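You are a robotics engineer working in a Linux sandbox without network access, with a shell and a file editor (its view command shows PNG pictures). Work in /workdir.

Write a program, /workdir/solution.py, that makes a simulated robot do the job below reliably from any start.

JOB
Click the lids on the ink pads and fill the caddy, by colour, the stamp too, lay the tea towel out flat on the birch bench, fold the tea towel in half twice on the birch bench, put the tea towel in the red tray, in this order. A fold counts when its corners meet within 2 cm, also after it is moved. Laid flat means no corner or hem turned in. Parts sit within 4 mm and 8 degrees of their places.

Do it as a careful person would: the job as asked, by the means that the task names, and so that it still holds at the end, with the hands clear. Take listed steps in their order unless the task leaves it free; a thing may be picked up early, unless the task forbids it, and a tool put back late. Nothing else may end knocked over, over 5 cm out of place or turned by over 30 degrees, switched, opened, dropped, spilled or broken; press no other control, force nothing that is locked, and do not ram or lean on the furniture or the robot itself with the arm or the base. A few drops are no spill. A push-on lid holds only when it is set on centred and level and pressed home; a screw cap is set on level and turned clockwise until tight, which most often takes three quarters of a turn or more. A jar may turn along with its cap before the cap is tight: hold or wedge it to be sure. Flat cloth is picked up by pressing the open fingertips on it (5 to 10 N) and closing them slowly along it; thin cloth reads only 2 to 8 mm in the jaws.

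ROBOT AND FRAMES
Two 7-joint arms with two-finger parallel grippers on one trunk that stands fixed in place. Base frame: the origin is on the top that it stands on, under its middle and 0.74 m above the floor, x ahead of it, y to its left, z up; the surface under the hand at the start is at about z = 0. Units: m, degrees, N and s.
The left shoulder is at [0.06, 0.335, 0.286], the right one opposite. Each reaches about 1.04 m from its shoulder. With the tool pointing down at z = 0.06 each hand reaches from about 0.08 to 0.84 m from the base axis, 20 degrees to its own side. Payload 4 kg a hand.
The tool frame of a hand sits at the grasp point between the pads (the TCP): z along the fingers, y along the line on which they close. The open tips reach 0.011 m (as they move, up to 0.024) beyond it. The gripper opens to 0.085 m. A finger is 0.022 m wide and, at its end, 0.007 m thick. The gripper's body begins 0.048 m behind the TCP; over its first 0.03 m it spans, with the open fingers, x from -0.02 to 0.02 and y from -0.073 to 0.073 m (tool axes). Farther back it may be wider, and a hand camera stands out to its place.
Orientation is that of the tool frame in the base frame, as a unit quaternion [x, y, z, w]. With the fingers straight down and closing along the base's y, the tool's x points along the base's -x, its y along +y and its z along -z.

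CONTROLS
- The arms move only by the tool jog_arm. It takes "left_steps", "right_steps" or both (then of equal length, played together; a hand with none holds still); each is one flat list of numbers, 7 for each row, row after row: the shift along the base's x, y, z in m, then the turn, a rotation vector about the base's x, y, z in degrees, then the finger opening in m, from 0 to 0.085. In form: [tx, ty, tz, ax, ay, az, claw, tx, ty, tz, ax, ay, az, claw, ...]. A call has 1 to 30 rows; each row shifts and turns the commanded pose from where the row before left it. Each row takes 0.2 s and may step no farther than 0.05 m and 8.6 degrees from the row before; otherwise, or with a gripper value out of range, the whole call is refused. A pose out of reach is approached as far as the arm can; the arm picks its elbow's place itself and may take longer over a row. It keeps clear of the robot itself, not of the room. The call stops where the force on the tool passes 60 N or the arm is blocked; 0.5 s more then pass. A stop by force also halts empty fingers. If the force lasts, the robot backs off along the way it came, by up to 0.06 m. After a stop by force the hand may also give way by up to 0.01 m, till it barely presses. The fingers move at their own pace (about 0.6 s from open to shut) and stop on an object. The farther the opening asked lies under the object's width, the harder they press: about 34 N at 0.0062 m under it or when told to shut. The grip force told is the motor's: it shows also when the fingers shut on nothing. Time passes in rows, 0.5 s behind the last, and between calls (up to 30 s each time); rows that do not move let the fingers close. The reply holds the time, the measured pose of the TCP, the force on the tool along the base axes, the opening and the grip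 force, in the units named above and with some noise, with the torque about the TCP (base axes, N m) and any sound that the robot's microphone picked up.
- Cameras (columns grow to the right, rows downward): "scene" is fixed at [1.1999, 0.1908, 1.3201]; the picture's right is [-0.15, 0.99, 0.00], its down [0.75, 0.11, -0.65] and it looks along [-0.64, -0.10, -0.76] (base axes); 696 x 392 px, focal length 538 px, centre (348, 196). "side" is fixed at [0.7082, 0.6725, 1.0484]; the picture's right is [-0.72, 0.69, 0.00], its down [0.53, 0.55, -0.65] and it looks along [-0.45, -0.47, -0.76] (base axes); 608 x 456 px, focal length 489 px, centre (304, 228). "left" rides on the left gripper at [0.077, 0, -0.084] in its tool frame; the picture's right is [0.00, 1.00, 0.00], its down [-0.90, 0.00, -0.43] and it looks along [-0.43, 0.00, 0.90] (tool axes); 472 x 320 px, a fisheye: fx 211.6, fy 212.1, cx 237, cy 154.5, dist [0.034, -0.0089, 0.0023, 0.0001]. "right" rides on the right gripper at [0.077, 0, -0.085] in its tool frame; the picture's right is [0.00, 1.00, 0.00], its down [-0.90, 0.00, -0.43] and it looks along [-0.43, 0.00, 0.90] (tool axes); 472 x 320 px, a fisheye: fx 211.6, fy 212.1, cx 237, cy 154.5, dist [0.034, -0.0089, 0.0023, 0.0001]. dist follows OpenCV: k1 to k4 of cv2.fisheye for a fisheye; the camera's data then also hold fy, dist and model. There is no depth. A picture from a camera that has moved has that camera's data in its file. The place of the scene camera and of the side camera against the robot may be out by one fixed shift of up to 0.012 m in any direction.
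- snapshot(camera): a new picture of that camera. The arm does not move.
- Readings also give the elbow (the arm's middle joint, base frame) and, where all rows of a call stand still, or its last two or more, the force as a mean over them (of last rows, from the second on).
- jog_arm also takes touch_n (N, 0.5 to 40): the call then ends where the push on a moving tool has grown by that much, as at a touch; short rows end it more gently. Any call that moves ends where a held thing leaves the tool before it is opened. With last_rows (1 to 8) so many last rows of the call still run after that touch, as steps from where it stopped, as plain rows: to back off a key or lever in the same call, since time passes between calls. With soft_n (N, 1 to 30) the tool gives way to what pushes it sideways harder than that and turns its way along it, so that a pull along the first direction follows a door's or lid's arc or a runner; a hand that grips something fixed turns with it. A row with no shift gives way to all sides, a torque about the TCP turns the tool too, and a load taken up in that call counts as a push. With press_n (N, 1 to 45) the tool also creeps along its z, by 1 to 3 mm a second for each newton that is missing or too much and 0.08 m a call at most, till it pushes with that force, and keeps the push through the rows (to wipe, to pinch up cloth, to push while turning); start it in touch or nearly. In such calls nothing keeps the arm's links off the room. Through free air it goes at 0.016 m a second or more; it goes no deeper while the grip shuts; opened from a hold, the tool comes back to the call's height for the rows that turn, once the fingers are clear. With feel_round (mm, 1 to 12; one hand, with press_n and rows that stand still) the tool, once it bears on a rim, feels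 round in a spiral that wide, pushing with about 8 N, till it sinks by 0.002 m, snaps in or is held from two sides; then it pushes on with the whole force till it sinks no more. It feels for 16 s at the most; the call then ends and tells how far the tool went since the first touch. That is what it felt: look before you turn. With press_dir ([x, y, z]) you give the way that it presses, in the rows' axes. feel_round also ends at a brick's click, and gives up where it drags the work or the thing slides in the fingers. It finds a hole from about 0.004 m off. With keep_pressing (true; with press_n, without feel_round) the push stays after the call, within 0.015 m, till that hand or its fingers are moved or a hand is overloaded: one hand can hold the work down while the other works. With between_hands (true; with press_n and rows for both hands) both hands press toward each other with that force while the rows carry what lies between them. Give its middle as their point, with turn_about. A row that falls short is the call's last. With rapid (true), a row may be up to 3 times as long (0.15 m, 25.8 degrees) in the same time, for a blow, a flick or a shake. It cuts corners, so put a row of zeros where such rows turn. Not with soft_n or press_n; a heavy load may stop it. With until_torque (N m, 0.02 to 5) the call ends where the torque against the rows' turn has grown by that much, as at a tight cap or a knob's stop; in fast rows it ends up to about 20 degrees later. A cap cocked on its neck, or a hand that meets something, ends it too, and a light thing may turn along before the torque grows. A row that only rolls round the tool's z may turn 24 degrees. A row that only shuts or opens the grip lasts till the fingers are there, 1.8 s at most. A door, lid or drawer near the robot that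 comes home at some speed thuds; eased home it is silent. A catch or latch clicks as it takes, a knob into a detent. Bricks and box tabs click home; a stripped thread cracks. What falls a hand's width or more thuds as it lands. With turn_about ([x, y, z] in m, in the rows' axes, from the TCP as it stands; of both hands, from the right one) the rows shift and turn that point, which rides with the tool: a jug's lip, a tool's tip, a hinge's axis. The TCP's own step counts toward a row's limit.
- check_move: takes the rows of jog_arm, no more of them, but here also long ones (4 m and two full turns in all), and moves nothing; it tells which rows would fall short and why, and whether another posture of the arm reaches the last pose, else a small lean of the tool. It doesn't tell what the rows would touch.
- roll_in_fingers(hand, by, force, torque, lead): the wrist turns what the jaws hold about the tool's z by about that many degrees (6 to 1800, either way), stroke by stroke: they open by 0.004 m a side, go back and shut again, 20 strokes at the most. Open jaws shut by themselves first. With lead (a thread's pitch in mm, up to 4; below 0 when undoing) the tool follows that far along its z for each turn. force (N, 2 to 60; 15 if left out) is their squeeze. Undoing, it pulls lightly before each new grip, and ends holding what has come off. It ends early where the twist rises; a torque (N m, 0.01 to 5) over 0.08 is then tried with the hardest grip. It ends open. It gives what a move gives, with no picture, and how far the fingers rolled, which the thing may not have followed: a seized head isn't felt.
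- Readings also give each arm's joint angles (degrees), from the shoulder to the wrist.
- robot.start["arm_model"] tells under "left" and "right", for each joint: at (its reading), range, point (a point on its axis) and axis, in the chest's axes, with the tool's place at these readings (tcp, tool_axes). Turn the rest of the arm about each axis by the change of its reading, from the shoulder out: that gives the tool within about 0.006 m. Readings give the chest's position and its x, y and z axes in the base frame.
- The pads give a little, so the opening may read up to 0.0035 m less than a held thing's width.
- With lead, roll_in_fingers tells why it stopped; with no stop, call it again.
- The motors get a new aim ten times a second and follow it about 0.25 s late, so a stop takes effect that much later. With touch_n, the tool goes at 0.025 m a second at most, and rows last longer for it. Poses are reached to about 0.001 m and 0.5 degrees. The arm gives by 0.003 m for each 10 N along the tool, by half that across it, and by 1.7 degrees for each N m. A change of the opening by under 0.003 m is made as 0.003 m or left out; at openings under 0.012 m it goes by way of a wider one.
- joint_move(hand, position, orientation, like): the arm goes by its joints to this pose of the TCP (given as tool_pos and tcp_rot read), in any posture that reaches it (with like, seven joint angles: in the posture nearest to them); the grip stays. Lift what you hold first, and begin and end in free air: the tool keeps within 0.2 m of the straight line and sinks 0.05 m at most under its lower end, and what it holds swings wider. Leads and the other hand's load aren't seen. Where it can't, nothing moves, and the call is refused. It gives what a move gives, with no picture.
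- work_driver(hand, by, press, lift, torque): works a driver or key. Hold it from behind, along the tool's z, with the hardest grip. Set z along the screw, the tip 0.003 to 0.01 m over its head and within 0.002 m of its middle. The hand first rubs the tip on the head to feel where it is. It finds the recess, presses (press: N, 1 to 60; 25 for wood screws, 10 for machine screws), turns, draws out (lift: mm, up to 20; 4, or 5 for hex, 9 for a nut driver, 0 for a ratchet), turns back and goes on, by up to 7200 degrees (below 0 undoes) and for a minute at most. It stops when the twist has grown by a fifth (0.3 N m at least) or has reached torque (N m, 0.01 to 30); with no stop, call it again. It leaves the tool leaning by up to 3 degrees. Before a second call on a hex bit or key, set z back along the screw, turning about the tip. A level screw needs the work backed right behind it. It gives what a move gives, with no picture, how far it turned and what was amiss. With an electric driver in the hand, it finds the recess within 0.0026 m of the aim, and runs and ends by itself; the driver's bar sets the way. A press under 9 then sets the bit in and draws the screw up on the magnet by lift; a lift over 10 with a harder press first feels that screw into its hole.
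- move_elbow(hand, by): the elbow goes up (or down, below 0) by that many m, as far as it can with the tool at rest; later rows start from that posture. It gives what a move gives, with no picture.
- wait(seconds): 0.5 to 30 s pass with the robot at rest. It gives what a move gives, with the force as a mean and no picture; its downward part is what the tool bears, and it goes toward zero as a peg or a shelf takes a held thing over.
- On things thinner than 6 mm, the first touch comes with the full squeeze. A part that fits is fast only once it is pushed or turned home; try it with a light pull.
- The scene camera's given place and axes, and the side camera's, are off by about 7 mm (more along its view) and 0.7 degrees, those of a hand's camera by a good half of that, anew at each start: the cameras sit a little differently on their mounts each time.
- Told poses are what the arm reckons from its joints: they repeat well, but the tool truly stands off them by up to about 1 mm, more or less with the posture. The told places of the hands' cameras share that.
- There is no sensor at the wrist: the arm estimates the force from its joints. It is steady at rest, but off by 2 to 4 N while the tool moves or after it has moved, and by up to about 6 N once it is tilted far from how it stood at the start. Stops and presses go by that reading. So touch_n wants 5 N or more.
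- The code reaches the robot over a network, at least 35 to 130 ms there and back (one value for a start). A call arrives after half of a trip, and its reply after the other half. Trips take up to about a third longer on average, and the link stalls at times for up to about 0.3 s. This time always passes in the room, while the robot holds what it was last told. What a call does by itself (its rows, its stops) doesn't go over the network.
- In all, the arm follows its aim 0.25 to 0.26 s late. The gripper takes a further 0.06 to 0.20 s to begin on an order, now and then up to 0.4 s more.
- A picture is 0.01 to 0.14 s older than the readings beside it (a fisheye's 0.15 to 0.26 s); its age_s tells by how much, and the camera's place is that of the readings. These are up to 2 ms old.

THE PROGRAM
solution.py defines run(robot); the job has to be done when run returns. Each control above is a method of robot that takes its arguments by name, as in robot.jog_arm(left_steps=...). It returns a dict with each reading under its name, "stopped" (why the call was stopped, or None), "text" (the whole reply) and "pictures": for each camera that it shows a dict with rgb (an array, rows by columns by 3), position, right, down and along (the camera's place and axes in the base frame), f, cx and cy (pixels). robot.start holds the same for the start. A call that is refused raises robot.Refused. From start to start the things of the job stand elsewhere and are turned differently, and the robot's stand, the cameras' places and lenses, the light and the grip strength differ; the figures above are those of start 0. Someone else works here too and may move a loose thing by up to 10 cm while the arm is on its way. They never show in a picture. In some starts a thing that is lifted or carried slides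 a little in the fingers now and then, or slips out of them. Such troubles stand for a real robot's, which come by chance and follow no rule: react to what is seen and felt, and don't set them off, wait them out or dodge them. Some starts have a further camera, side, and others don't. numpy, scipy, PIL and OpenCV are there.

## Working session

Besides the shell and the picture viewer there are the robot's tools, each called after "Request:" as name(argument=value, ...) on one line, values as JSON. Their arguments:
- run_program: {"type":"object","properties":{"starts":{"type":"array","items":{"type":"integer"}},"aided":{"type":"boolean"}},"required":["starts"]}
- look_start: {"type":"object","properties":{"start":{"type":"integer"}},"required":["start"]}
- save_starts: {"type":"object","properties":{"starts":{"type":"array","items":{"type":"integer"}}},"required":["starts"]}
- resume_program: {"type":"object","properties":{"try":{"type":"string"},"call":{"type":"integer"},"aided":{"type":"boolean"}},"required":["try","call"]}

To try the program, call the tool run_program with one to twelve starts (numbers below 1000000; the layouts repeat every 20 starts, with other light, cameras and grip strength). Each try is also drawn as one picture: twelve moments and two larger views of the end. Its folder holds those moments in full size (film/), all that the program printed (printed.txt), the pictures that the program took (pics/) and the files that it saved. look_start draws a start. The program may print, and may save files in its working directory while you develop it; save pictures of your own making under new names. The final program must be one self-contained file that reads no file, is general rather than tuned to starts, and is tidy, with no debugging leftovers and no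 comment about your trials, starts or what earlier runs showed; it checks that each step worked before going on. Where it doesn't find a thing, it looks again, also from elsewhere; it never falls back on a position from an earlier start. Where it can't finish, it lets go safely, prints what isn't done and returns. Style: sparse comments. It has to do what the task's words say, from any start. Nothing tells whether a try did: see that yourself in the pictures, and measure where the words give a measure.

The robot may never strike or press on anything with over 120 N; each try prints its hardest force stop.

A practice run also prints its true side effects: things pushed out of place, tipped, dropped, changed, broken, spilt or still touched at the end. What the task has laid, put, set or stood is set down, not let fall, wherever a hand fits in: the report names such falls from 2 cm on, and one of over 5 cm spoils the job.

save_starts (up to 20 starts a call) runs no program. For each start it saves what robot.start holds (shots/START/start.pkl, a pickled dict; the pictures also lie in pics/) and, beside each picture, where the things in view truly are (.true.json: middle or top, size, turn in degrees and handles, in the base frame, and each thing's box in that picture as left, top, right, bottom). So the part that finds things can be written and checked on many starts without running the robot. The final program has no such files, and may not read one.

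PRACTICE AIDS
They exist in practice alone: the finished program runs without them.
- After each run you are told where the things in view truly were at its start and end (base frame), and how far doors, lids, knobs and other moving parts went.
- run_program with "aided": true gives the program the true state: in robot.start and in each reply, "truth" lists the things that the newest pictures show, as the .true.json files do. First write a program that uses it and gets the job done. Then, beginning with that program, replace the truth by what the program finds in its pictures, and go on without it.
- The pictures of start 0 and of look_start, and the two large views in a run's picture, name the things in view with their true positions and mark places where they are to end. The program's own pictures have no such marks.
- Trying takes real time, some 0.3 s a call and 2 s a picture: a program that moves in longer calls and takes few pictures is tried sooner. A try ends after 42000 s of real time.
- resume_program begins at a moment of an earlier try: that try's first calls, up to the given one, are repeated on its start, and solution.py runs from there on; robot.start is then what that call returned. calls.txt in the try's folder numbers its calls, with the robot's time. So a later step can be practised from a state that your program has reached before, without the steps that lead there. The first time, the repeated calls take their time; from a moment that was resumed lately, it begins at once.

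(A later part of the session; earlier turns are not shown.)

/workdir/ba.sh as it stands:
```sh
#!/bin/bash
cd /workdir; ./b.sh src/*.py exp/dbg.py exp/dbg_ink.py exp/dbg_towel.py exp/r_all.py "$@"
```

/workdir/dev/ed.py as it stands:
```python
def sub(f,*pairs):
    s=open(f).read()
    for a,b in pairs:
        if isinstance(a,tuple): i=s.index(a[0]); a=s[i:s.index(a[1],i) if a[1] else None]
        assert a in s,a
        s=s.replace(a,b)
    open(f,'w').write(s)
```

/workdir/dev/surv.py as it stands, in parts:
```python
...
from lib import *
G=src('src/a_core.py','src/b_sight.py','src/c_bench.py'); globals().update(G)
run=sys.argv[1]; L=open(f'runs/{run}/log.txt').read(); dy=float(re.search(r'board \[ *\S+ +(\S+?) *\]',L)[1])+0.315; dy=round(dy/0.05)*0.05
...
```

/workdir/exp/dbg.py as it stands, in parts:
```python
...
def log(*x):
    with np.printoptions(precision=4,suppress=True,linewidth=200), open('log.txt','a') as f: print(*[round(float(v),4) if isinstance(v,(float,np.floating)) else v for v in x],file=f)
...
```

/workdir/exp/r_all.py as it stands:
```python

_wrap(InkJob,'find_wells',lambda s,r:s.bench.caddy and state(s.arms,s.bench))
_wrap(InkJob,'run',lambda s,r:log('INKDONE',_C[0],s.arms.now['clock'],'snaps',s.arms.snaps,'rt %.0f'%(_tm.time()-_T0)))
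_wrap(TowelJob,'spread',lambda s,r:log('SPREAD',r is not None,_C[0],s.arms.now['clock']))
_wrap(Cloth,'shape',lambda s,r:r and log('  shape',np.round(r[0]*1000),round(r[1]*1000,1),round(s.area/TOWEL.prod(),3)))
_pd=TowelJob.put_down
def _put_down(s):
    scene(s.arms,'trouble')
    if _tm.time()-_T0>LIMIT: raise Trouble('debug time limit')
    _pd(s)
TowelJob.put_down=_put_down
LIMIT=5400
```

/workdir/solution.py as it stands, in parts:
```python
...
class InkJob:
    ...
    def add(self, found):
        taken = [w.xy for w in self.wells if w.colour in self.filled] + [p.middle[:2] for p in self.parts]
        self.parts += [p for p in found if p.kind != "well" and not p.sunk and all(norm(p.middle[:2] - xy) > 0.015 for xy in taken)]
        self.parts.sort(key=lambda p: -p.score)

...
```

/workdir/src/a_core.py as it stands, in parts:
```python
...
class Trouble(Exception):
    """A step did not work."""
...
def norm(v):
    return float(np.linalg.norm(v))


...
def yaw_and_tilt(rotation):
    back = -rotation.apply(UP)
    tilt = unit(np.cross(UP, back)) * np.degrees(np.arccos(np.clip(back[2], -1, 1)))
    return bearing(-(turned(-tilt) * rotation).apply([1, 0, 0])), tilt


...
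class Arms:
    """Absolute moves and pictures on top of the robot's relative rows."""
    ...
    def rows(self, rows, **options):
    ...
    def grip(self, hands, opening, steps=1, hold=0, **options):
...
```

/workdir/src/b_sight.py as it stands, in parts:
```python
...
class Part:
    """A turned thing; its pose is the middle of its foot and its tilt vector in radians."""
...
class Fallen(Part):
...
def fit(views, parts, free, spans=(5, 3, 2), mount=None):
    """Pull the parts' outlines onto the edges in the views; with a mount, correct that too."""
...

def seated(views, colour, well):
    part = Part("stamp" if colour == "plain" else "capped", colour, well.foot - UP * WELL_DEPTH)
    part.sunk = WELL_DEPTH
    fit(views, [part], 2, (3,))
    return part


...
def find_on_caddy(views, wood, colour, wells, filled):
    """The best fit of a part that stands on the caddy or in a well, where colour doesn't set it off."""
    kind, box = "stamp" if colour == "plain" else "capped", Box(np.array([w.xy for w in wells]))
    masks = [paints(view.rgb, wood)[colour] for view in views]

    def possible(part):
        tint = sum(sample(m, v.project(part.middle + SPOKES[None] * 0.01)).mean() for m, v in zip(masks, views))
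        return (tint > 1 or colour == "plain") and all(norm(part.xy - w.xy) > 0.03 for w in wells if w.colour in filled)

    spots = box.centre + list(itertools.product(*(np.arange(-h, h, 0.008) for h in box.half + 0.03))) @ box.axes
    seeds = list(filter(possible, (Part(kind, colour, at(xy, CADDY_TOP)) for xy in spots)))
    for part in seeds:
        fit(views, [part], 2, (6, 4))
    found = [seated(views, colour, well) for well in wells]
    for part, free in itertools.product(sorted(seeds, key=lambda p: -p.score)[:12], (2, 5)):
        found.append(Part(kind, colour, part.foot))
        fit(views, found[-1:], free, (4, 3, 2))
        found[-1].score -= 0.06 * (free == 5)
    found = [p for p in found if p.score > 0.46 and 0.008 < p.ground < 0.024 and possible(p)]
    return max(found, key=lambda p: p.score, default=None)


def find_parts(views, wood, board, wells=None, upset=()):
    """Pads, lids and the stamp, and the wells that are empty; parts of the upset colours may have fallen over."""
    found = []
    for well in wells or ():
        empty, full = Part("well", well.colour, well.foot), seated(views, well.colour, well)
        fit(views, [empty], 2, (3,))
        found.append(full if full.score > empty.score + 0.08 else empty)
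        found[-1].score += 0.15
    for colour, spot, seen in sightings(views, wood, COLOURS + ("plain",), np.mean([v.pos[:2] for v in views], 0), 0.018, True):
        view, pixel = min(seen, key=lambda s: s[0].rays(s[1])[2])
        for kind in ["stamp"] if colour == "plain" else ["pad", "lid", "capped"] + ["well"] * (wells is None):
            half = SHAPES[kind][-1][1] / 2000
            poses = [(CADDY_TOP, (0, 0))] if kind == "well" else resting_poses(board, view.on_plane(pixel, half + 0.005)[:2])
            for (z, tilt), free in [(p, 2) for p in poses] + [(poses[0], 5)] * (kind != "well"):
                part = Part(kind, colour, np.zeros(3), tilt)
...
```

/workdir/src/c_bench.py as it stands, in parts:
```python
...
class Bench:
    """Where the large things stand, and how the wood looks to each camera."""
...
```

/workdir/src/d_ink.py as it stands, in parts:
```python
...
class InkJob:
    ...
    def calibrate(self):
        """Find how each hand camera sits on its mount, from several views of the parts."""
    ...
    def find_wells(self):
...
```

```bash
cd /workdir && python3 - <<'E'
import sys; sys.path.insert(0,'dev')
from ed import sub
sub('src/b_sight.py',
('''    found = [p for p in found if p.score > 0.46 and 0.008 < p.ground < 0.024 and possible(p)]
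''','''    empties = [vacant(views, well) for well in wells]
    found = [p for p in found if p.score > max([0.46] + [w.score for w in empties if norm(w.xy - p.xy) < 0.012])
             and 0.008 < p.ground < 0.024 and possible(p)]
'''),
('def seated(','''def vacant(views, well):
    part = Part("well", well.colour, well.foot)
    fit(views, [part], 2, (3,))
    return part


def seated('''),
(('        empty, full = Part("well"','        found.append(full if'),'''        empty, full = vacant(views, well), seated(views, well.colour, well)
'''))
E
python3 dev/perch2.py | grep -v '^  '
cat > exp/drop3.py <<'E'

_rng=np.random.default_rng(); _DROPPED=set(); _carry=InkJob.carry; _rows=Arms.rows; _D=[]
def _drop_rows(a,rows,**k):
    if _D:
        h,w=_D.pop(); r=[x.copy() for x in rows[h]]; i=int(len(r)*_rng.random()**0.6)
        p=a.aim[h][0]+np.sum(r[:i+1],0)[:3]
        for x in r[i:]: x[6]=w+0.002
        out=_rows(a,{h:r},**k); a.grip(h,w-0.009,hold=1); log('DROP at',np.round(p*1000),_C[0]); return out
    return _rows(a,rows,**k)
Arms.rows=_drop_rows
_go=Arms.go; _IN=[]
def _lgo(a,paths,**k):
    if _IN: log('ROUTE',_IN[0][0].kind,_IN[0][0].colour,[np.round((p+r.apply(_IN[0][1]))*1000).astype(int).tolist() for p,r in list(paths.values())[0]],[round(yaw_and_tilt(r)[0]) for p,r in list(paths.values())[0]][:2]); _IN.clear()
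    return _go(a,paths,**k)
Arms.go=_lgo
def _drop_carry(s,goal,rotation,*onward):
    key=(s.held[0].kind,s.held[0].colour); _IN.append(s.held)
    if onward and key not in _DROPPED and not s.upset:
        _DROPPED.add(key)
        if _rng.random()<(0.2 if key[0]=='lid' else 0.6): _D.append((s.hand,s.held[2])); log('DROP',key)
    _carry(s,goal,rotation,*onward)
InkJob.carry=_drop_carry
_sv=InkJob.survey; _BAD=[0]
def _survey(s):
    _BAD[0]=_BAD[0]+1 if s.upset and len(_DROPPED)==_BAD[-1] else 0; _BAD.append(len(_DROPPED))
    if _BAD[0]>4: raise Trouble('too many surveys')
    _sv(s)
InkJob.survey=_survey
def run(robot):
    a=Arms(robot); b=Bench(a); i=InkJob(a,b); i.calibrate(); i.find_wells()
    try: i.run(); log('RESULT ok')
    except Trouble as e: log('RESULT',e)
E
./ba.sh exp/drop3.py
```

```text
070_start60 204 11s [(cap b [270 -250 38] 0 0.6 ) (sta p [271 -251 45] 0 0.46 )]
070_start60 433 13s [(cap r [235 -311 35] 29 0.63 ) (cap g [232 -381 30] 0 0.82 S) (cap b [271 -249 40] 4 0.58 ) (cap o [294 -276 38] 0 0.57 ) (sta p [236 -378 45] 14 0.49 )]
070_start61 241 12s [(cap r [294 -295 38] 0 0.58 ) (cap o [285 -346 36] 12 0.54 ) (sta p [286 -348 45] 0 0.49 )]
070_start61 298 11s [(cap r [294 -294 39] 8 0.68 ) (cap o [284 -345 36] 11 0.54 ) (sta p [281 -341 45] 0 0.49 )]
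070_start63 214 12s [(cap r [285 -348 30] 0 0.73 S) (cap g [231 -380 30] 0 0.82 S) (cap o [260 -244 38] 0 0.67 ) (sta p [262 -244 45] 7 0.52 )]
070_start63 420 13s [(cap r [285 -347 30] 0 0.86 S) (cap g [232 -379 30] 0 0.78 S) (cap b [285 -281 33] 3 0.68 ) (cap o [260 -244 38] 0 0.68 ) (sta p [230 -377 43] 9 0.49 )]
070_start64 208 12s [(cap r [284 -398 34] 7 0.57 ) (cap b [261 -368 38] 0 0.69 )]
070_start64 321 12s [(cap r [286 -398 33] 6 0.62 ) (cap b [257 -372 38] 0 0.62 ) (cap o [286 -333 35] 4 0.48 ) (sta p [283 -335 41] 9 0.53 )]
070_start65 263 7s [(cap r [266 -331 38] 0 0.65 ) (cap g [231 -381 30] 0 0.75 S) (cap b [286 -282 35] 2 0.66 )]
070_start65 524 6s [(cap r [265 -331 38] 0 0.77 ) (cap g [230 -381 30] 0 0.86 S) (cap b [284 -282 34] 5 0.78 ) (cap o [228 -248 30] 0 0.9 S) (sta p [232 -382 44] 6 0.54 )]
```

Request:
run_program(starts=[66,67,68,69,70,71], aided=true)

```text
start 66: the program ran to its end; ended at 685 s after 368 calls; force stops 0; side effects: none; picture: runs/071_start66/film.png
truly, at the start (base frame, m): round ink pad middle [0.355, -0.403, 0.02], turned 30.0 degrees; round ink pad middle [0.418, -0.243, 0.02], turned 90.0 degrees; round ink pad middle [0.484, -0.315, 0.02], turned 90.0 degrees; round ink pad middle [0.352, -0.243, 0.02], turned 90.0 degrees; star stamp middle [0.418, -0.315, 0.031], turned 90.0 degrees; ink pad lid middle [0.492, -0.217, 0.014], turned -25.0 degrees; ink pad lid middle [0.443, -0.365, 0.014], turned -2.0 degrees; ink pad lid middle [0.352, -0.315, 0.014], turned -90.0 degrees; ink pad lid middle [0.496, -0.39, 0.014], turned -11.0 degrees; tea towel middle [0.269, 0.031, 0.022], its own corners [[0.386, 0.082, 0.001], [0.308, 0.024, 0.001], [0.192, 0.101, 0.001], [0.295, -0.058,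 0.001]], 21% lying open; birch bench top [0.165, 0.03, 0.0], turned 90.0 degrees; towel tray top [0.298, 0.336, 0.004], turned 108.0 degrees; red tray middle [0.298, 0.336, 0.018], turned 108.0 degrees; ink board middle [0.36, -0.315, 0.003], turned 90.0 degrees; ink caddy middle [0.258, -0.315, 0.013], turned 90.0 degrees
truly, at the end (base frame, m): round ink pad middle [0.359, -0.4, 0.02], turned 30.0 degrees; round ink pad middle [0.42, -0.243, 0.02], turned 90.0 degrees; round ink pad middle [0.286, -0.343, 0.033], turned -90.0 degrees; round ink pad middle [0.232, -0.247, 0.026], turned 85.0 degrees; star stamp middle [0.232, -0.313, 0.037], turned 101.0 degrees; ink pad lid middle [0.359, -0.4, 0.034], turned -25.0 degrees; ink pad lid middle [0.42, -0.243, 0.034], turned 48.0 degrees; ink pad lid middle [0.273, -0.346, 0.037], turned 109.0 degrees; ink pad lid middle [0.232, -0.247, 0.04], turned -5.0 degrees; tea towel middle [0.269, 0.031, 0.022], its own corners [[0.386, 0.082, 0.001], [0.308, 0.024, 0.001], [0.192, 0.101, 0.001], [0.295, -0.058, 0.001]], 21% lying open; birch bench top [0.165, 0.03, 0.0], turned 90.0 degrees; towel tray top [0.298, 0.336, 0.004], turned 108.0 degrees; ink board middle [0.36, -0.315, 0.003], turned 90.0 degrees; ink caddy middle [0.259, -0.313, 0.013], turned 90.0 degrees; yellow t-shirt middle [0.209, -0.57, 0.032], its own corners (two of the hem, then the upper outer ends) [[0.205, -0.491, 0.001], [0.213, -0.563, 0.001], [0.111, -0.619, 0.001], [0.286, -0.515, 0.001]], the middle of its top edge [0.187, -0.654, 0.005], 20% lying open; red tray middle [0.298, 0.336, 0.018], turned 108.0 degrees

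start 67: the program ran to its end; ended at 526 s after 313 calls; force stops 0; side effects: none; picture: runs/071_start67/film.png
truly, at the start (base frame, m): round ink pad middle [0.352, -0.387, 0.02], turned 90.0 degrees; round ink pad middle [0.409, -0.227, 0.02], turned 104.0 degrees; round ink pad middle [0.504, -0.31, 0.02], turned -57.0 degrees; round ink pad middle [0.352, -0.243, 0.02], turned 90.0 degrees; star stamp middle [0.418, -0.315, 0.031], turned 90.0 degrees; ink pad lid middle [0.503, -0.251, 0.014], turned -81.0 degrees; ink pad lid middle [0.404, -0.417, 0.014], turned 93.0 degrees; ink pad lid middle [0.353, -0.332, 0.014], turned -111.0 degrees; ink pad lid middle [0.477, -0.433, 0.012], turned 82.0 degrees; tea towel middle [0.311, 0.089, 0.021], its own corners [[0.429, 0.139, 0.001], [0.354, 0.088, 0.001], [0.241, 0.156, 0.001], [0.249, 0.117, 0.033]], 18% lying open; birch bench top [0.165, 0.03, 0.0], turned 90.0 degrees; towel tray top [0.368, 0.417, 0.004], turned 77.0 degrees; red tray middle [0.368, 0.417, 0.018], turned 77.0 degrees; ink board middle [0.36, -0.315, 0.003], turned 90.0 degrees; ink caddy middle [0.258, -0.315, 0.013], turned 90.0 degrees
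truly, at the end (base frame, m): round ink pad middle [0.285, -0.348, 0.026], turned 89.0 degrees; round ink pad middle [0.286, -0.282, 0.026], turned 134.0 degrees; round ink pad middle [0.231, -0.382, 0.026], turned 10.0 degrees; round ink pad middle [0.231, -0.249, 0.026], turned 90.0 degrees; star stamp middle [0.232, -0.316, 0.037], turned 90.0 degrees; ink pad lid middle [0.285, -0.348, 0.04], turned -62.0 degrees; ink pad lid middle [0.286, -0.282, 0.04], turned 173.0 degrees; ink pad lid middle [0.231, -0.382, 0.04], turned -144.0 degrees; ink pad lid middle [0.231, -0.249, 0.04], turned 152.0 degrees; tea towel middle [0.311, 0.089, 0.021], its own corners [[0.429, 0.139, 0.001], [0.354, 0.088, 0.001], [0.241, 0.156, 0.001], [0.249, 0.117, 0.033]], 18% lying open; birch bench top [0.165, 0.03, 0.0], turned 90.0 degrees; towel tray top [0.368, 0.417, 0.004], turned 77.0 degrees; ink board middle [0.36, -0.315, 0.003], turned 90.0 degrees; yellow t-shirt middle [0.209, -0.57, 0.032], its own corners (two of the hem, then the upper outer ends) [[0.205, -0.491, 0.001], [0.213, -0.563, 0.001], [0.111, -0.619, 0.001], [0.286, -0.515, 0.001]], the middle of its top edge [0.187, -0.654, 0.005], 20% lying open; red tray middle [0.368, 0.417, 0.018], turned 77.0 degrees; ink caddy middle [0.258, -0.315, 0.013], turned 90.0 degrees

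start 68: the program ran to its end; ended at 818 s after 424 calls; force stops 0; side effects: none; picture: runs/071_start68/film.png
truly, at the start (base frame, m): round ink pad middle [0.352, -0.387, 0.02], turned 90.0 degrees; round ink pad middle [0.418, -0.243, 0.02], turned 90.0 degrees; round ink pad middle [0.484, -0.315, 0.02], turned 90.0 degrees; round ink pad middle [0.352, -0.243, 0.02], turned 90.0 degrees; star stamp middle [0.418, -0.315, 0.031], turned 90.0 degrees; ink pad lid middle [0.521, -0.213, 0.012], turned -126.0 degrees; ink pad lid middle [0.418, -0.387, 0.014], turned -90.0 degrees; ink pad lid middle [0.352, -0.315, 0.014], turned -90.0 degrees; ink pad lid middle [0.484, -0.387, 0.014], turned -90.0 degrees; tea towel middle [0.256, 0.039, 0.021], its own corners [[0.373, 0.061, 0.001], [0.275, 0.024, 0.001], [0.2, 0.102, 0.001], [0.19, -0.017, 0.001]], 18% lying open; birch bench top [0.165, 0.03, 0.0], turned 90.0 degrees; towel tray top [0.378, 0.36, 0.004], turned 102.0 degrees; ink board middle [0.36, -0.315, 0.003], turned 90.0 degrees; ink caddy middle [0.258, -0.315, 0.013], turned 90.0 degrees; red tray middle [0.378, 0.36, 0.018], turned 102.0 degrees
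truly, at the end (base frame, m): round ink pad middle [0.285, -0.348, 0.026], turned 100.0 degrees; round ink pad middle [0.286, -0.282, 0.026], turned 174.0 degrees; round ink pad middle [0.232, -0.381, 0.026], turned 82.0 degrees; round ink pad middle [0.231, -0.248, 0.026], turned 91.0 degrees; star stamp middle [0.232, -0.316, 0.037], turned 91.0 degrees; ink pad lid middle [0.285, -0.348, 0.04], turned -127.0 degrees; ink pad lid middle [0.286, -0.282, 0.04], turned -114.0 degrees; ink pad lid middle [0.232, -0.381, 0.04], turned 155.0 degrees; ink pad lid middle [0.231, -0.248, 0.04], turned -144.0 degrees; tea towel middle [0.256, 0.039, 0.021], its own corners [[0.373, 0.061, 0.001], [0.275, 0.024, 0.001], [0.2, 0.102, 0.001], [0.19, -0.017, 0.001]], 18% lying open; towel tray top [0.378, 0.36, 0.004], turned 102.0 degrees; red tray middle [0.378, 0.36, 0.018], turned 102.0 degrees; ink board middle [0.36, -0.315, 0.003], turned 90.0 degrees; yellow t-shirt middle [0.209, -0.57, 0.032], its own corners (two of the hem, then the upper outer ends) [[0.205, -0.491, 0.001], [0.213, -0.563, 0.001], [0.111, -0.619, 0.001], [0.286, -0.515, 0.001]], the middle of its top edge [0.187, -0.654, 0.005], 20% lying open; ink caddy middle [0.258, -0.315, 0.013], turned 90.0 degrees

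start 69: the program ran to its end; ended at 799 s after 429 calls; force stops 0; side effects: none; picture: runs/071_start69/film.png
truly, at the start (base frame, m): round ink pad middle [0.351, -0.434, 0.018], turned -99.0 degrees; round ink pad middle [0.409, -0.207, 0.02], turned 125.0 degrees; round ink pad middle [0.497, -0.33, 0.02], turned -44.0 degrees; round ink pad middle [0.352, -0.243, 0.02], turned 90.0 degrees; star stamp middle [0.437, -0.316, 0.031], turned 12.0 degrees; ink pad lid middle [0.484, -0.243, 0.014], turned -90.0 degrees; ink pad lid middle [0.418, -0.387, 0.014], turned -90.0 degrees; ink pad lid middle [0.352, -0.315, 0.014], turned -90.0 degrees; ink pad lid middle [0.514, -0.432, 0.012], turned 158.0 degrees; tea towel middle [0.293, 0.083, 0.021], its own corners [[0.392, 0.14, 0.001], [0.311, 0.081, 0.001], [0.208, 0.134, 0.001], [0.307, 0.036, 0.001]], 18% lying open; birch bench top [0.165, 0.03, 0.0], turned 90.0 degrees; towel tray top [0.378, 0.4, 0.004], turned 94.0 degrees; red tray middle [0.378, 0.4, 0.018], turned 94.0 degrees; ink board middle [0.36, -0.315, 0.003], turned 90.0 degrees; ink caddy middle [0.258, -0.315, 0.013], turned 90.0 degrees
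truly, at the end (base frame, m): round ink pad middle [0.285, -0.348, 0.026], turned -50.0 degrees; round ink pad middle [0.286, -0.281, 0.026], turned -163.0 degrees; round ink pad middle [0.496, -0.33, 0.02], turned -44.0 degrees; round ink pad middle [0.231, -0.249, 0.026], turned 91.0 degrees; star stamp middle [0.232, -0.315, 0.037], turned 12.0 degrees; ink pad lid middle [0.285, -0.348, 0.04], turned -101.0 degrees; ink pad lid middle [0.286, -0.281, 0.04], turned -82.0 degrees; ink pad lid middle [0.461, -0.349, 0.014], turned -102.0 degrees; ink pad lid middle [0.231, -0.249, 0.04], turned 180.0 degrees; tea towel middle [0.293, 0.083, 0.021], its own corners [[0.392, 0.14, 0.001], [0.311, 0.081, 0.001], [0.208, 0.134, 0.001], [0.307, 0.036, 0.001]], 18% lying open; birch bench top [0.165, 0.03, 0.0], turned 90.0 degrees; towel tray top [0.378, 0.4, 0.004], turned 94.0 degrees; ink board middle [0.36, -0.315, 0.003], turned 90.0 degrees; ink caddy middle [0.258, -0.315, 0.013], turned 90.0 degrees; red tray middle [0.378, 0.4, 0.018], turned 94.0 degrees; yellow t-shirt middle [0.209, -0.57, 0.032], its own corners (two of the hem, then the upper outer ends) [[0.205, -0.491, 0.001], [0.213, -0.563, 0.001], [0.111, -0.619, 0.001], [0.286, -0.515, 0.001]], the middle of its top edge [0.187, -0.654, 0.005], 20% lying open

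start 70: the program ran to its end; ended at 822 s after 427 calls; force stops 0; side effects: none; picture: runs/071_start70/film.png
truly, at the start (base frame, m): round ink pad middle [0.352, -0.387, 0.02], turned 90.0 degrees; round ink pad middle [0.419, -0.282, 0.02], turned -56.0 degrees; round ink pad middle [0.484, -0.315, 0.02], turned 90.0 degrees; round ink pad middle [0.352, -0.243, 0.02], turned 90.0 degrees; star stamp middle [0.427, -0.348, 0.031], turned 144.0 degrees; ink pad lid middle [0.528, -0.218, 0.012], turned -78.0 degrees; ink pad lid middle [0.424, -0.428, 0.014], turned 73.0 degrees; ink pad lid middle [0.352, -0.315, 0.014], turned -90.0 degrees; ink pad lid middle [0.535, -0.376, 0.012], turned 47.0 degrees; tea towel middle [0.267, 0.042, 0.019], its own corners [[0.363, 0.098, 0.001], [0.285, 0.042, 0.001], [0.182, 0.104, 0.001], [0.269, -0.029, 0.001]], 22% lying open; birch bench top [0.165, 0.03, 0.0], turned 90.0 degrees; towel tray top [0.327, 0.335, 0.004], turned 66.0 degrees; red tray middle [0.327, 0.335, 0.018], turned 66.0 degrees; ink board middle [0.36, -0.315, 0.003], turned 90.0 degrees; ink caddy middle [0.258, -0.315, 0.013], turned 90.0 degrees
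truly, at the end (base frame, m): round ink pad middle [0.286, -0.35, 0.026], turned 90.0 degrees; round ink pad middle [0.285, -0.285, 0.026], turned -48.0 degrees; round ink pad middle [0.231, -0.383, 0.026], turned 79.0 degrees; round ink pad middle [0.372, -0.285, 0.02], turned 68.0 degrees; star stamp middle [0.232, -0.317, 0.037], turned -160.0 degrees; ink pad lid middle [0.286, -0.35, 0.04], turned -110.0 degrees; ink pad lid middle [0.285, -0.285, 0.04], turned 147.0 degrees; ink pad lid middle [0.231, -0.383, 0.04], turned -141.0 degrees; ink pad lid middle [0.372, -0.285, 0.034], turned 26.0 degrees; tea towel middle [0.267, 0.042, 0.019], its own corners [[0.363, 0.098, 0.001], [0.285, 0.042, 0.001], [0.182, 0.104, 0.001], [0.269, -0.029, 0.001]], 22% lying open; towel tray top [0.327, 0.335, 0.004], turned 66.0 degrees; yellow t-shirt middle [0.209, -0.57, 0.032], its own corners (two of the hem, then the upper outer ends) [[0.205, -0.491, 0.001], [0.213, -0.563, 0.001], [0.111, -0.619, 0.001], [0.286, -0.515, 0.001]], the middle of its top edge [0.187, -0.654, 0.005], 20% lying open; red tray middle [0.327, 0.335, 0.018], turned 66.0 degrees; ink board middle [0.36, -0.318, 0.003], turned 89.0 degrees; ink caddy middle [0.258, -0.317, 0.013], turned 89.0 degrees

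start 71: the program ran to its end; ended at 557 s after 312 calls; force stops 0; side effects: none; picture: runs/071_start71/film.png
truly, at the start (base frame, m): round ink pad middle [0.345, -0.393, 0.02], turned -172.0 degrees; round ink pad middle [0.408, -0.196, 0.018], turned -162.0 degrees; round ink pad middle [0.484, -0.315, 0.02], turned 90.0 degrees; round ink pad middle [0.357, -0.264, 0.02], turned 3.0 degrees; star stamp middle [0.418, -0.315, 0.031], turned 90.0 degrees; ink pad lid middle [0.505, -0.206, 0.014], turned 121.0 degrees; ink pad lid middle [0.418, -0.387, 0.014], turned -90.0 degrees; ink pad lid middle [0.352, -0.315, 0.014], turned -90.0 degrees; ink pad lid middle [0.482, -0.43, 0.013], turned 125.0 degrees; tea towel middle [0.352, 0.021, 0.022], its own corners [[0.455, 0.097, 0.001], [0.362, 0.045, 0.001], [0.251, 0.071, 0.001], [0.42, -0.04, 0.001]], 20% lying open; birch bench top [0.165, 0.03, 0.0], turned 90.0 degrees; towel tray top [0.352, 0.378, 0.004], turned 84.0 degrees; ink board middle [0.36, -0.315, 0.003], turned 90.0 degrees; red tray middle [0.352, 0.378, 0.018], turned 84.0 degrees; ink caddy middle [0.258, -0.315, 0.013], turned 90.0 degrees
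truly, at the end (base frame, m): round ink pad middle [0.347, -0.393, 0.02], turned -172.0 degrees; round ink pad middle [0.419, -0.23, 0.02], turned -92.0 degrees; round ink pad middle [0.458, -0.324, 0.02], turned 27.0 degrees; round ink pad middle [0.284, -0.28, 0.026], turned 15.0 degrees; star stamp middle [0.418, -0.315, 0.031], turned 90.0 degrees; ink pad lid middle [0.347, -0.393, 0.034], turned -178.0 degrees; ink pad lid middle [0.419, -0.23, 0.034], turned -91.0 degrees; ink pad lid middle [0.458, -0.324, 0.034], turned -121.0 degrees; ink pad lid middle [0.284, -0.28, 0.04], turned -160.0 degrees; tea towel middle [0.352, 0.021, 0.022], its own corners [[0.455, 0.097, 0.001], [0.362, 0.045, 0.001], [0.251, 0.071, 0.001], [0.42, -0.04, 0.001]], 20% lying open; birch bench top [0.165, 0.03, 0.0], turned 90.0 degrees; towel tray top [0.352, 0.378, 0.004], turned 84.0 degrees; ink caddy middle [0.258, -0.314, 0.013], turned 90.0 degrees; ink board middle [0.36, -0.315, 0.003], turned 90.0 degrees; red tray middle [0.352, 0.378, 0.018], turned 84.0 degrees; yellow t-shirt middle [0.209, -0.57, 0.032], its own corners (two of the hem, then the upper outer ends) [[0.205, -0.491, 0.001], [0.213, -0.563, 0.001], [0.111, -0.619, 0.001], [0.286, -0.515, 0.001]], the middle of its top edge [0.187, -0.654, 0.005], 20% lying open
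```

```bash
cd /workdir && ls && cat b.sh ba.sh && cat dev/i.sh && wc -l src/*.py && ls runs | tail -12
```

```text
__pycache__
b.sh
ba.sh
br.sh
bt.sh
dev
exp
pics
runs
shots
solution.py
src
start0
tmp
#!/bin/bash
cd /workdir; cat "$@" > solution.py; python3 -m py_compile solution.py
#!/bin/bash
cd /workdir; ./b.sh src/*.py exp/dbg.py exp/dbg_ink.py exp/dbg_towel.py exp/r_all.py "$@"
#!/bin/bash
# i.sh RUN_startK nlines: ink story after the first drop
sed -n '/^DROP/,$p' runs/$1/log.txt | grep -E '^(DROP|SURVEY|PRINT|STOOD|RESULT)' | sed "s/Trying again: //; s/('lid', [^)]*),\? \?//g; s/0\.\([0-9]\)/.\1/g; s/capped/cap/g; s/[',]//g" | awk -v a=${3:-1} -v b=$2 'NR>=a&&NR<=b' | cut -c1-200
  325 src/a_core.py
  374 src/b_sight.py
  119 src/c_bench.py
  423 src/d_ink.py
  129 src/e_cloth.py
  443 src/f_towel.py
   26 src/g_run.py
 1839 total
070_start60
070_start61
070_start62
070_start63
070_start64
070_start65
071_start66
071_start67
071_start68
071_start69
071_start70
071_start71
```

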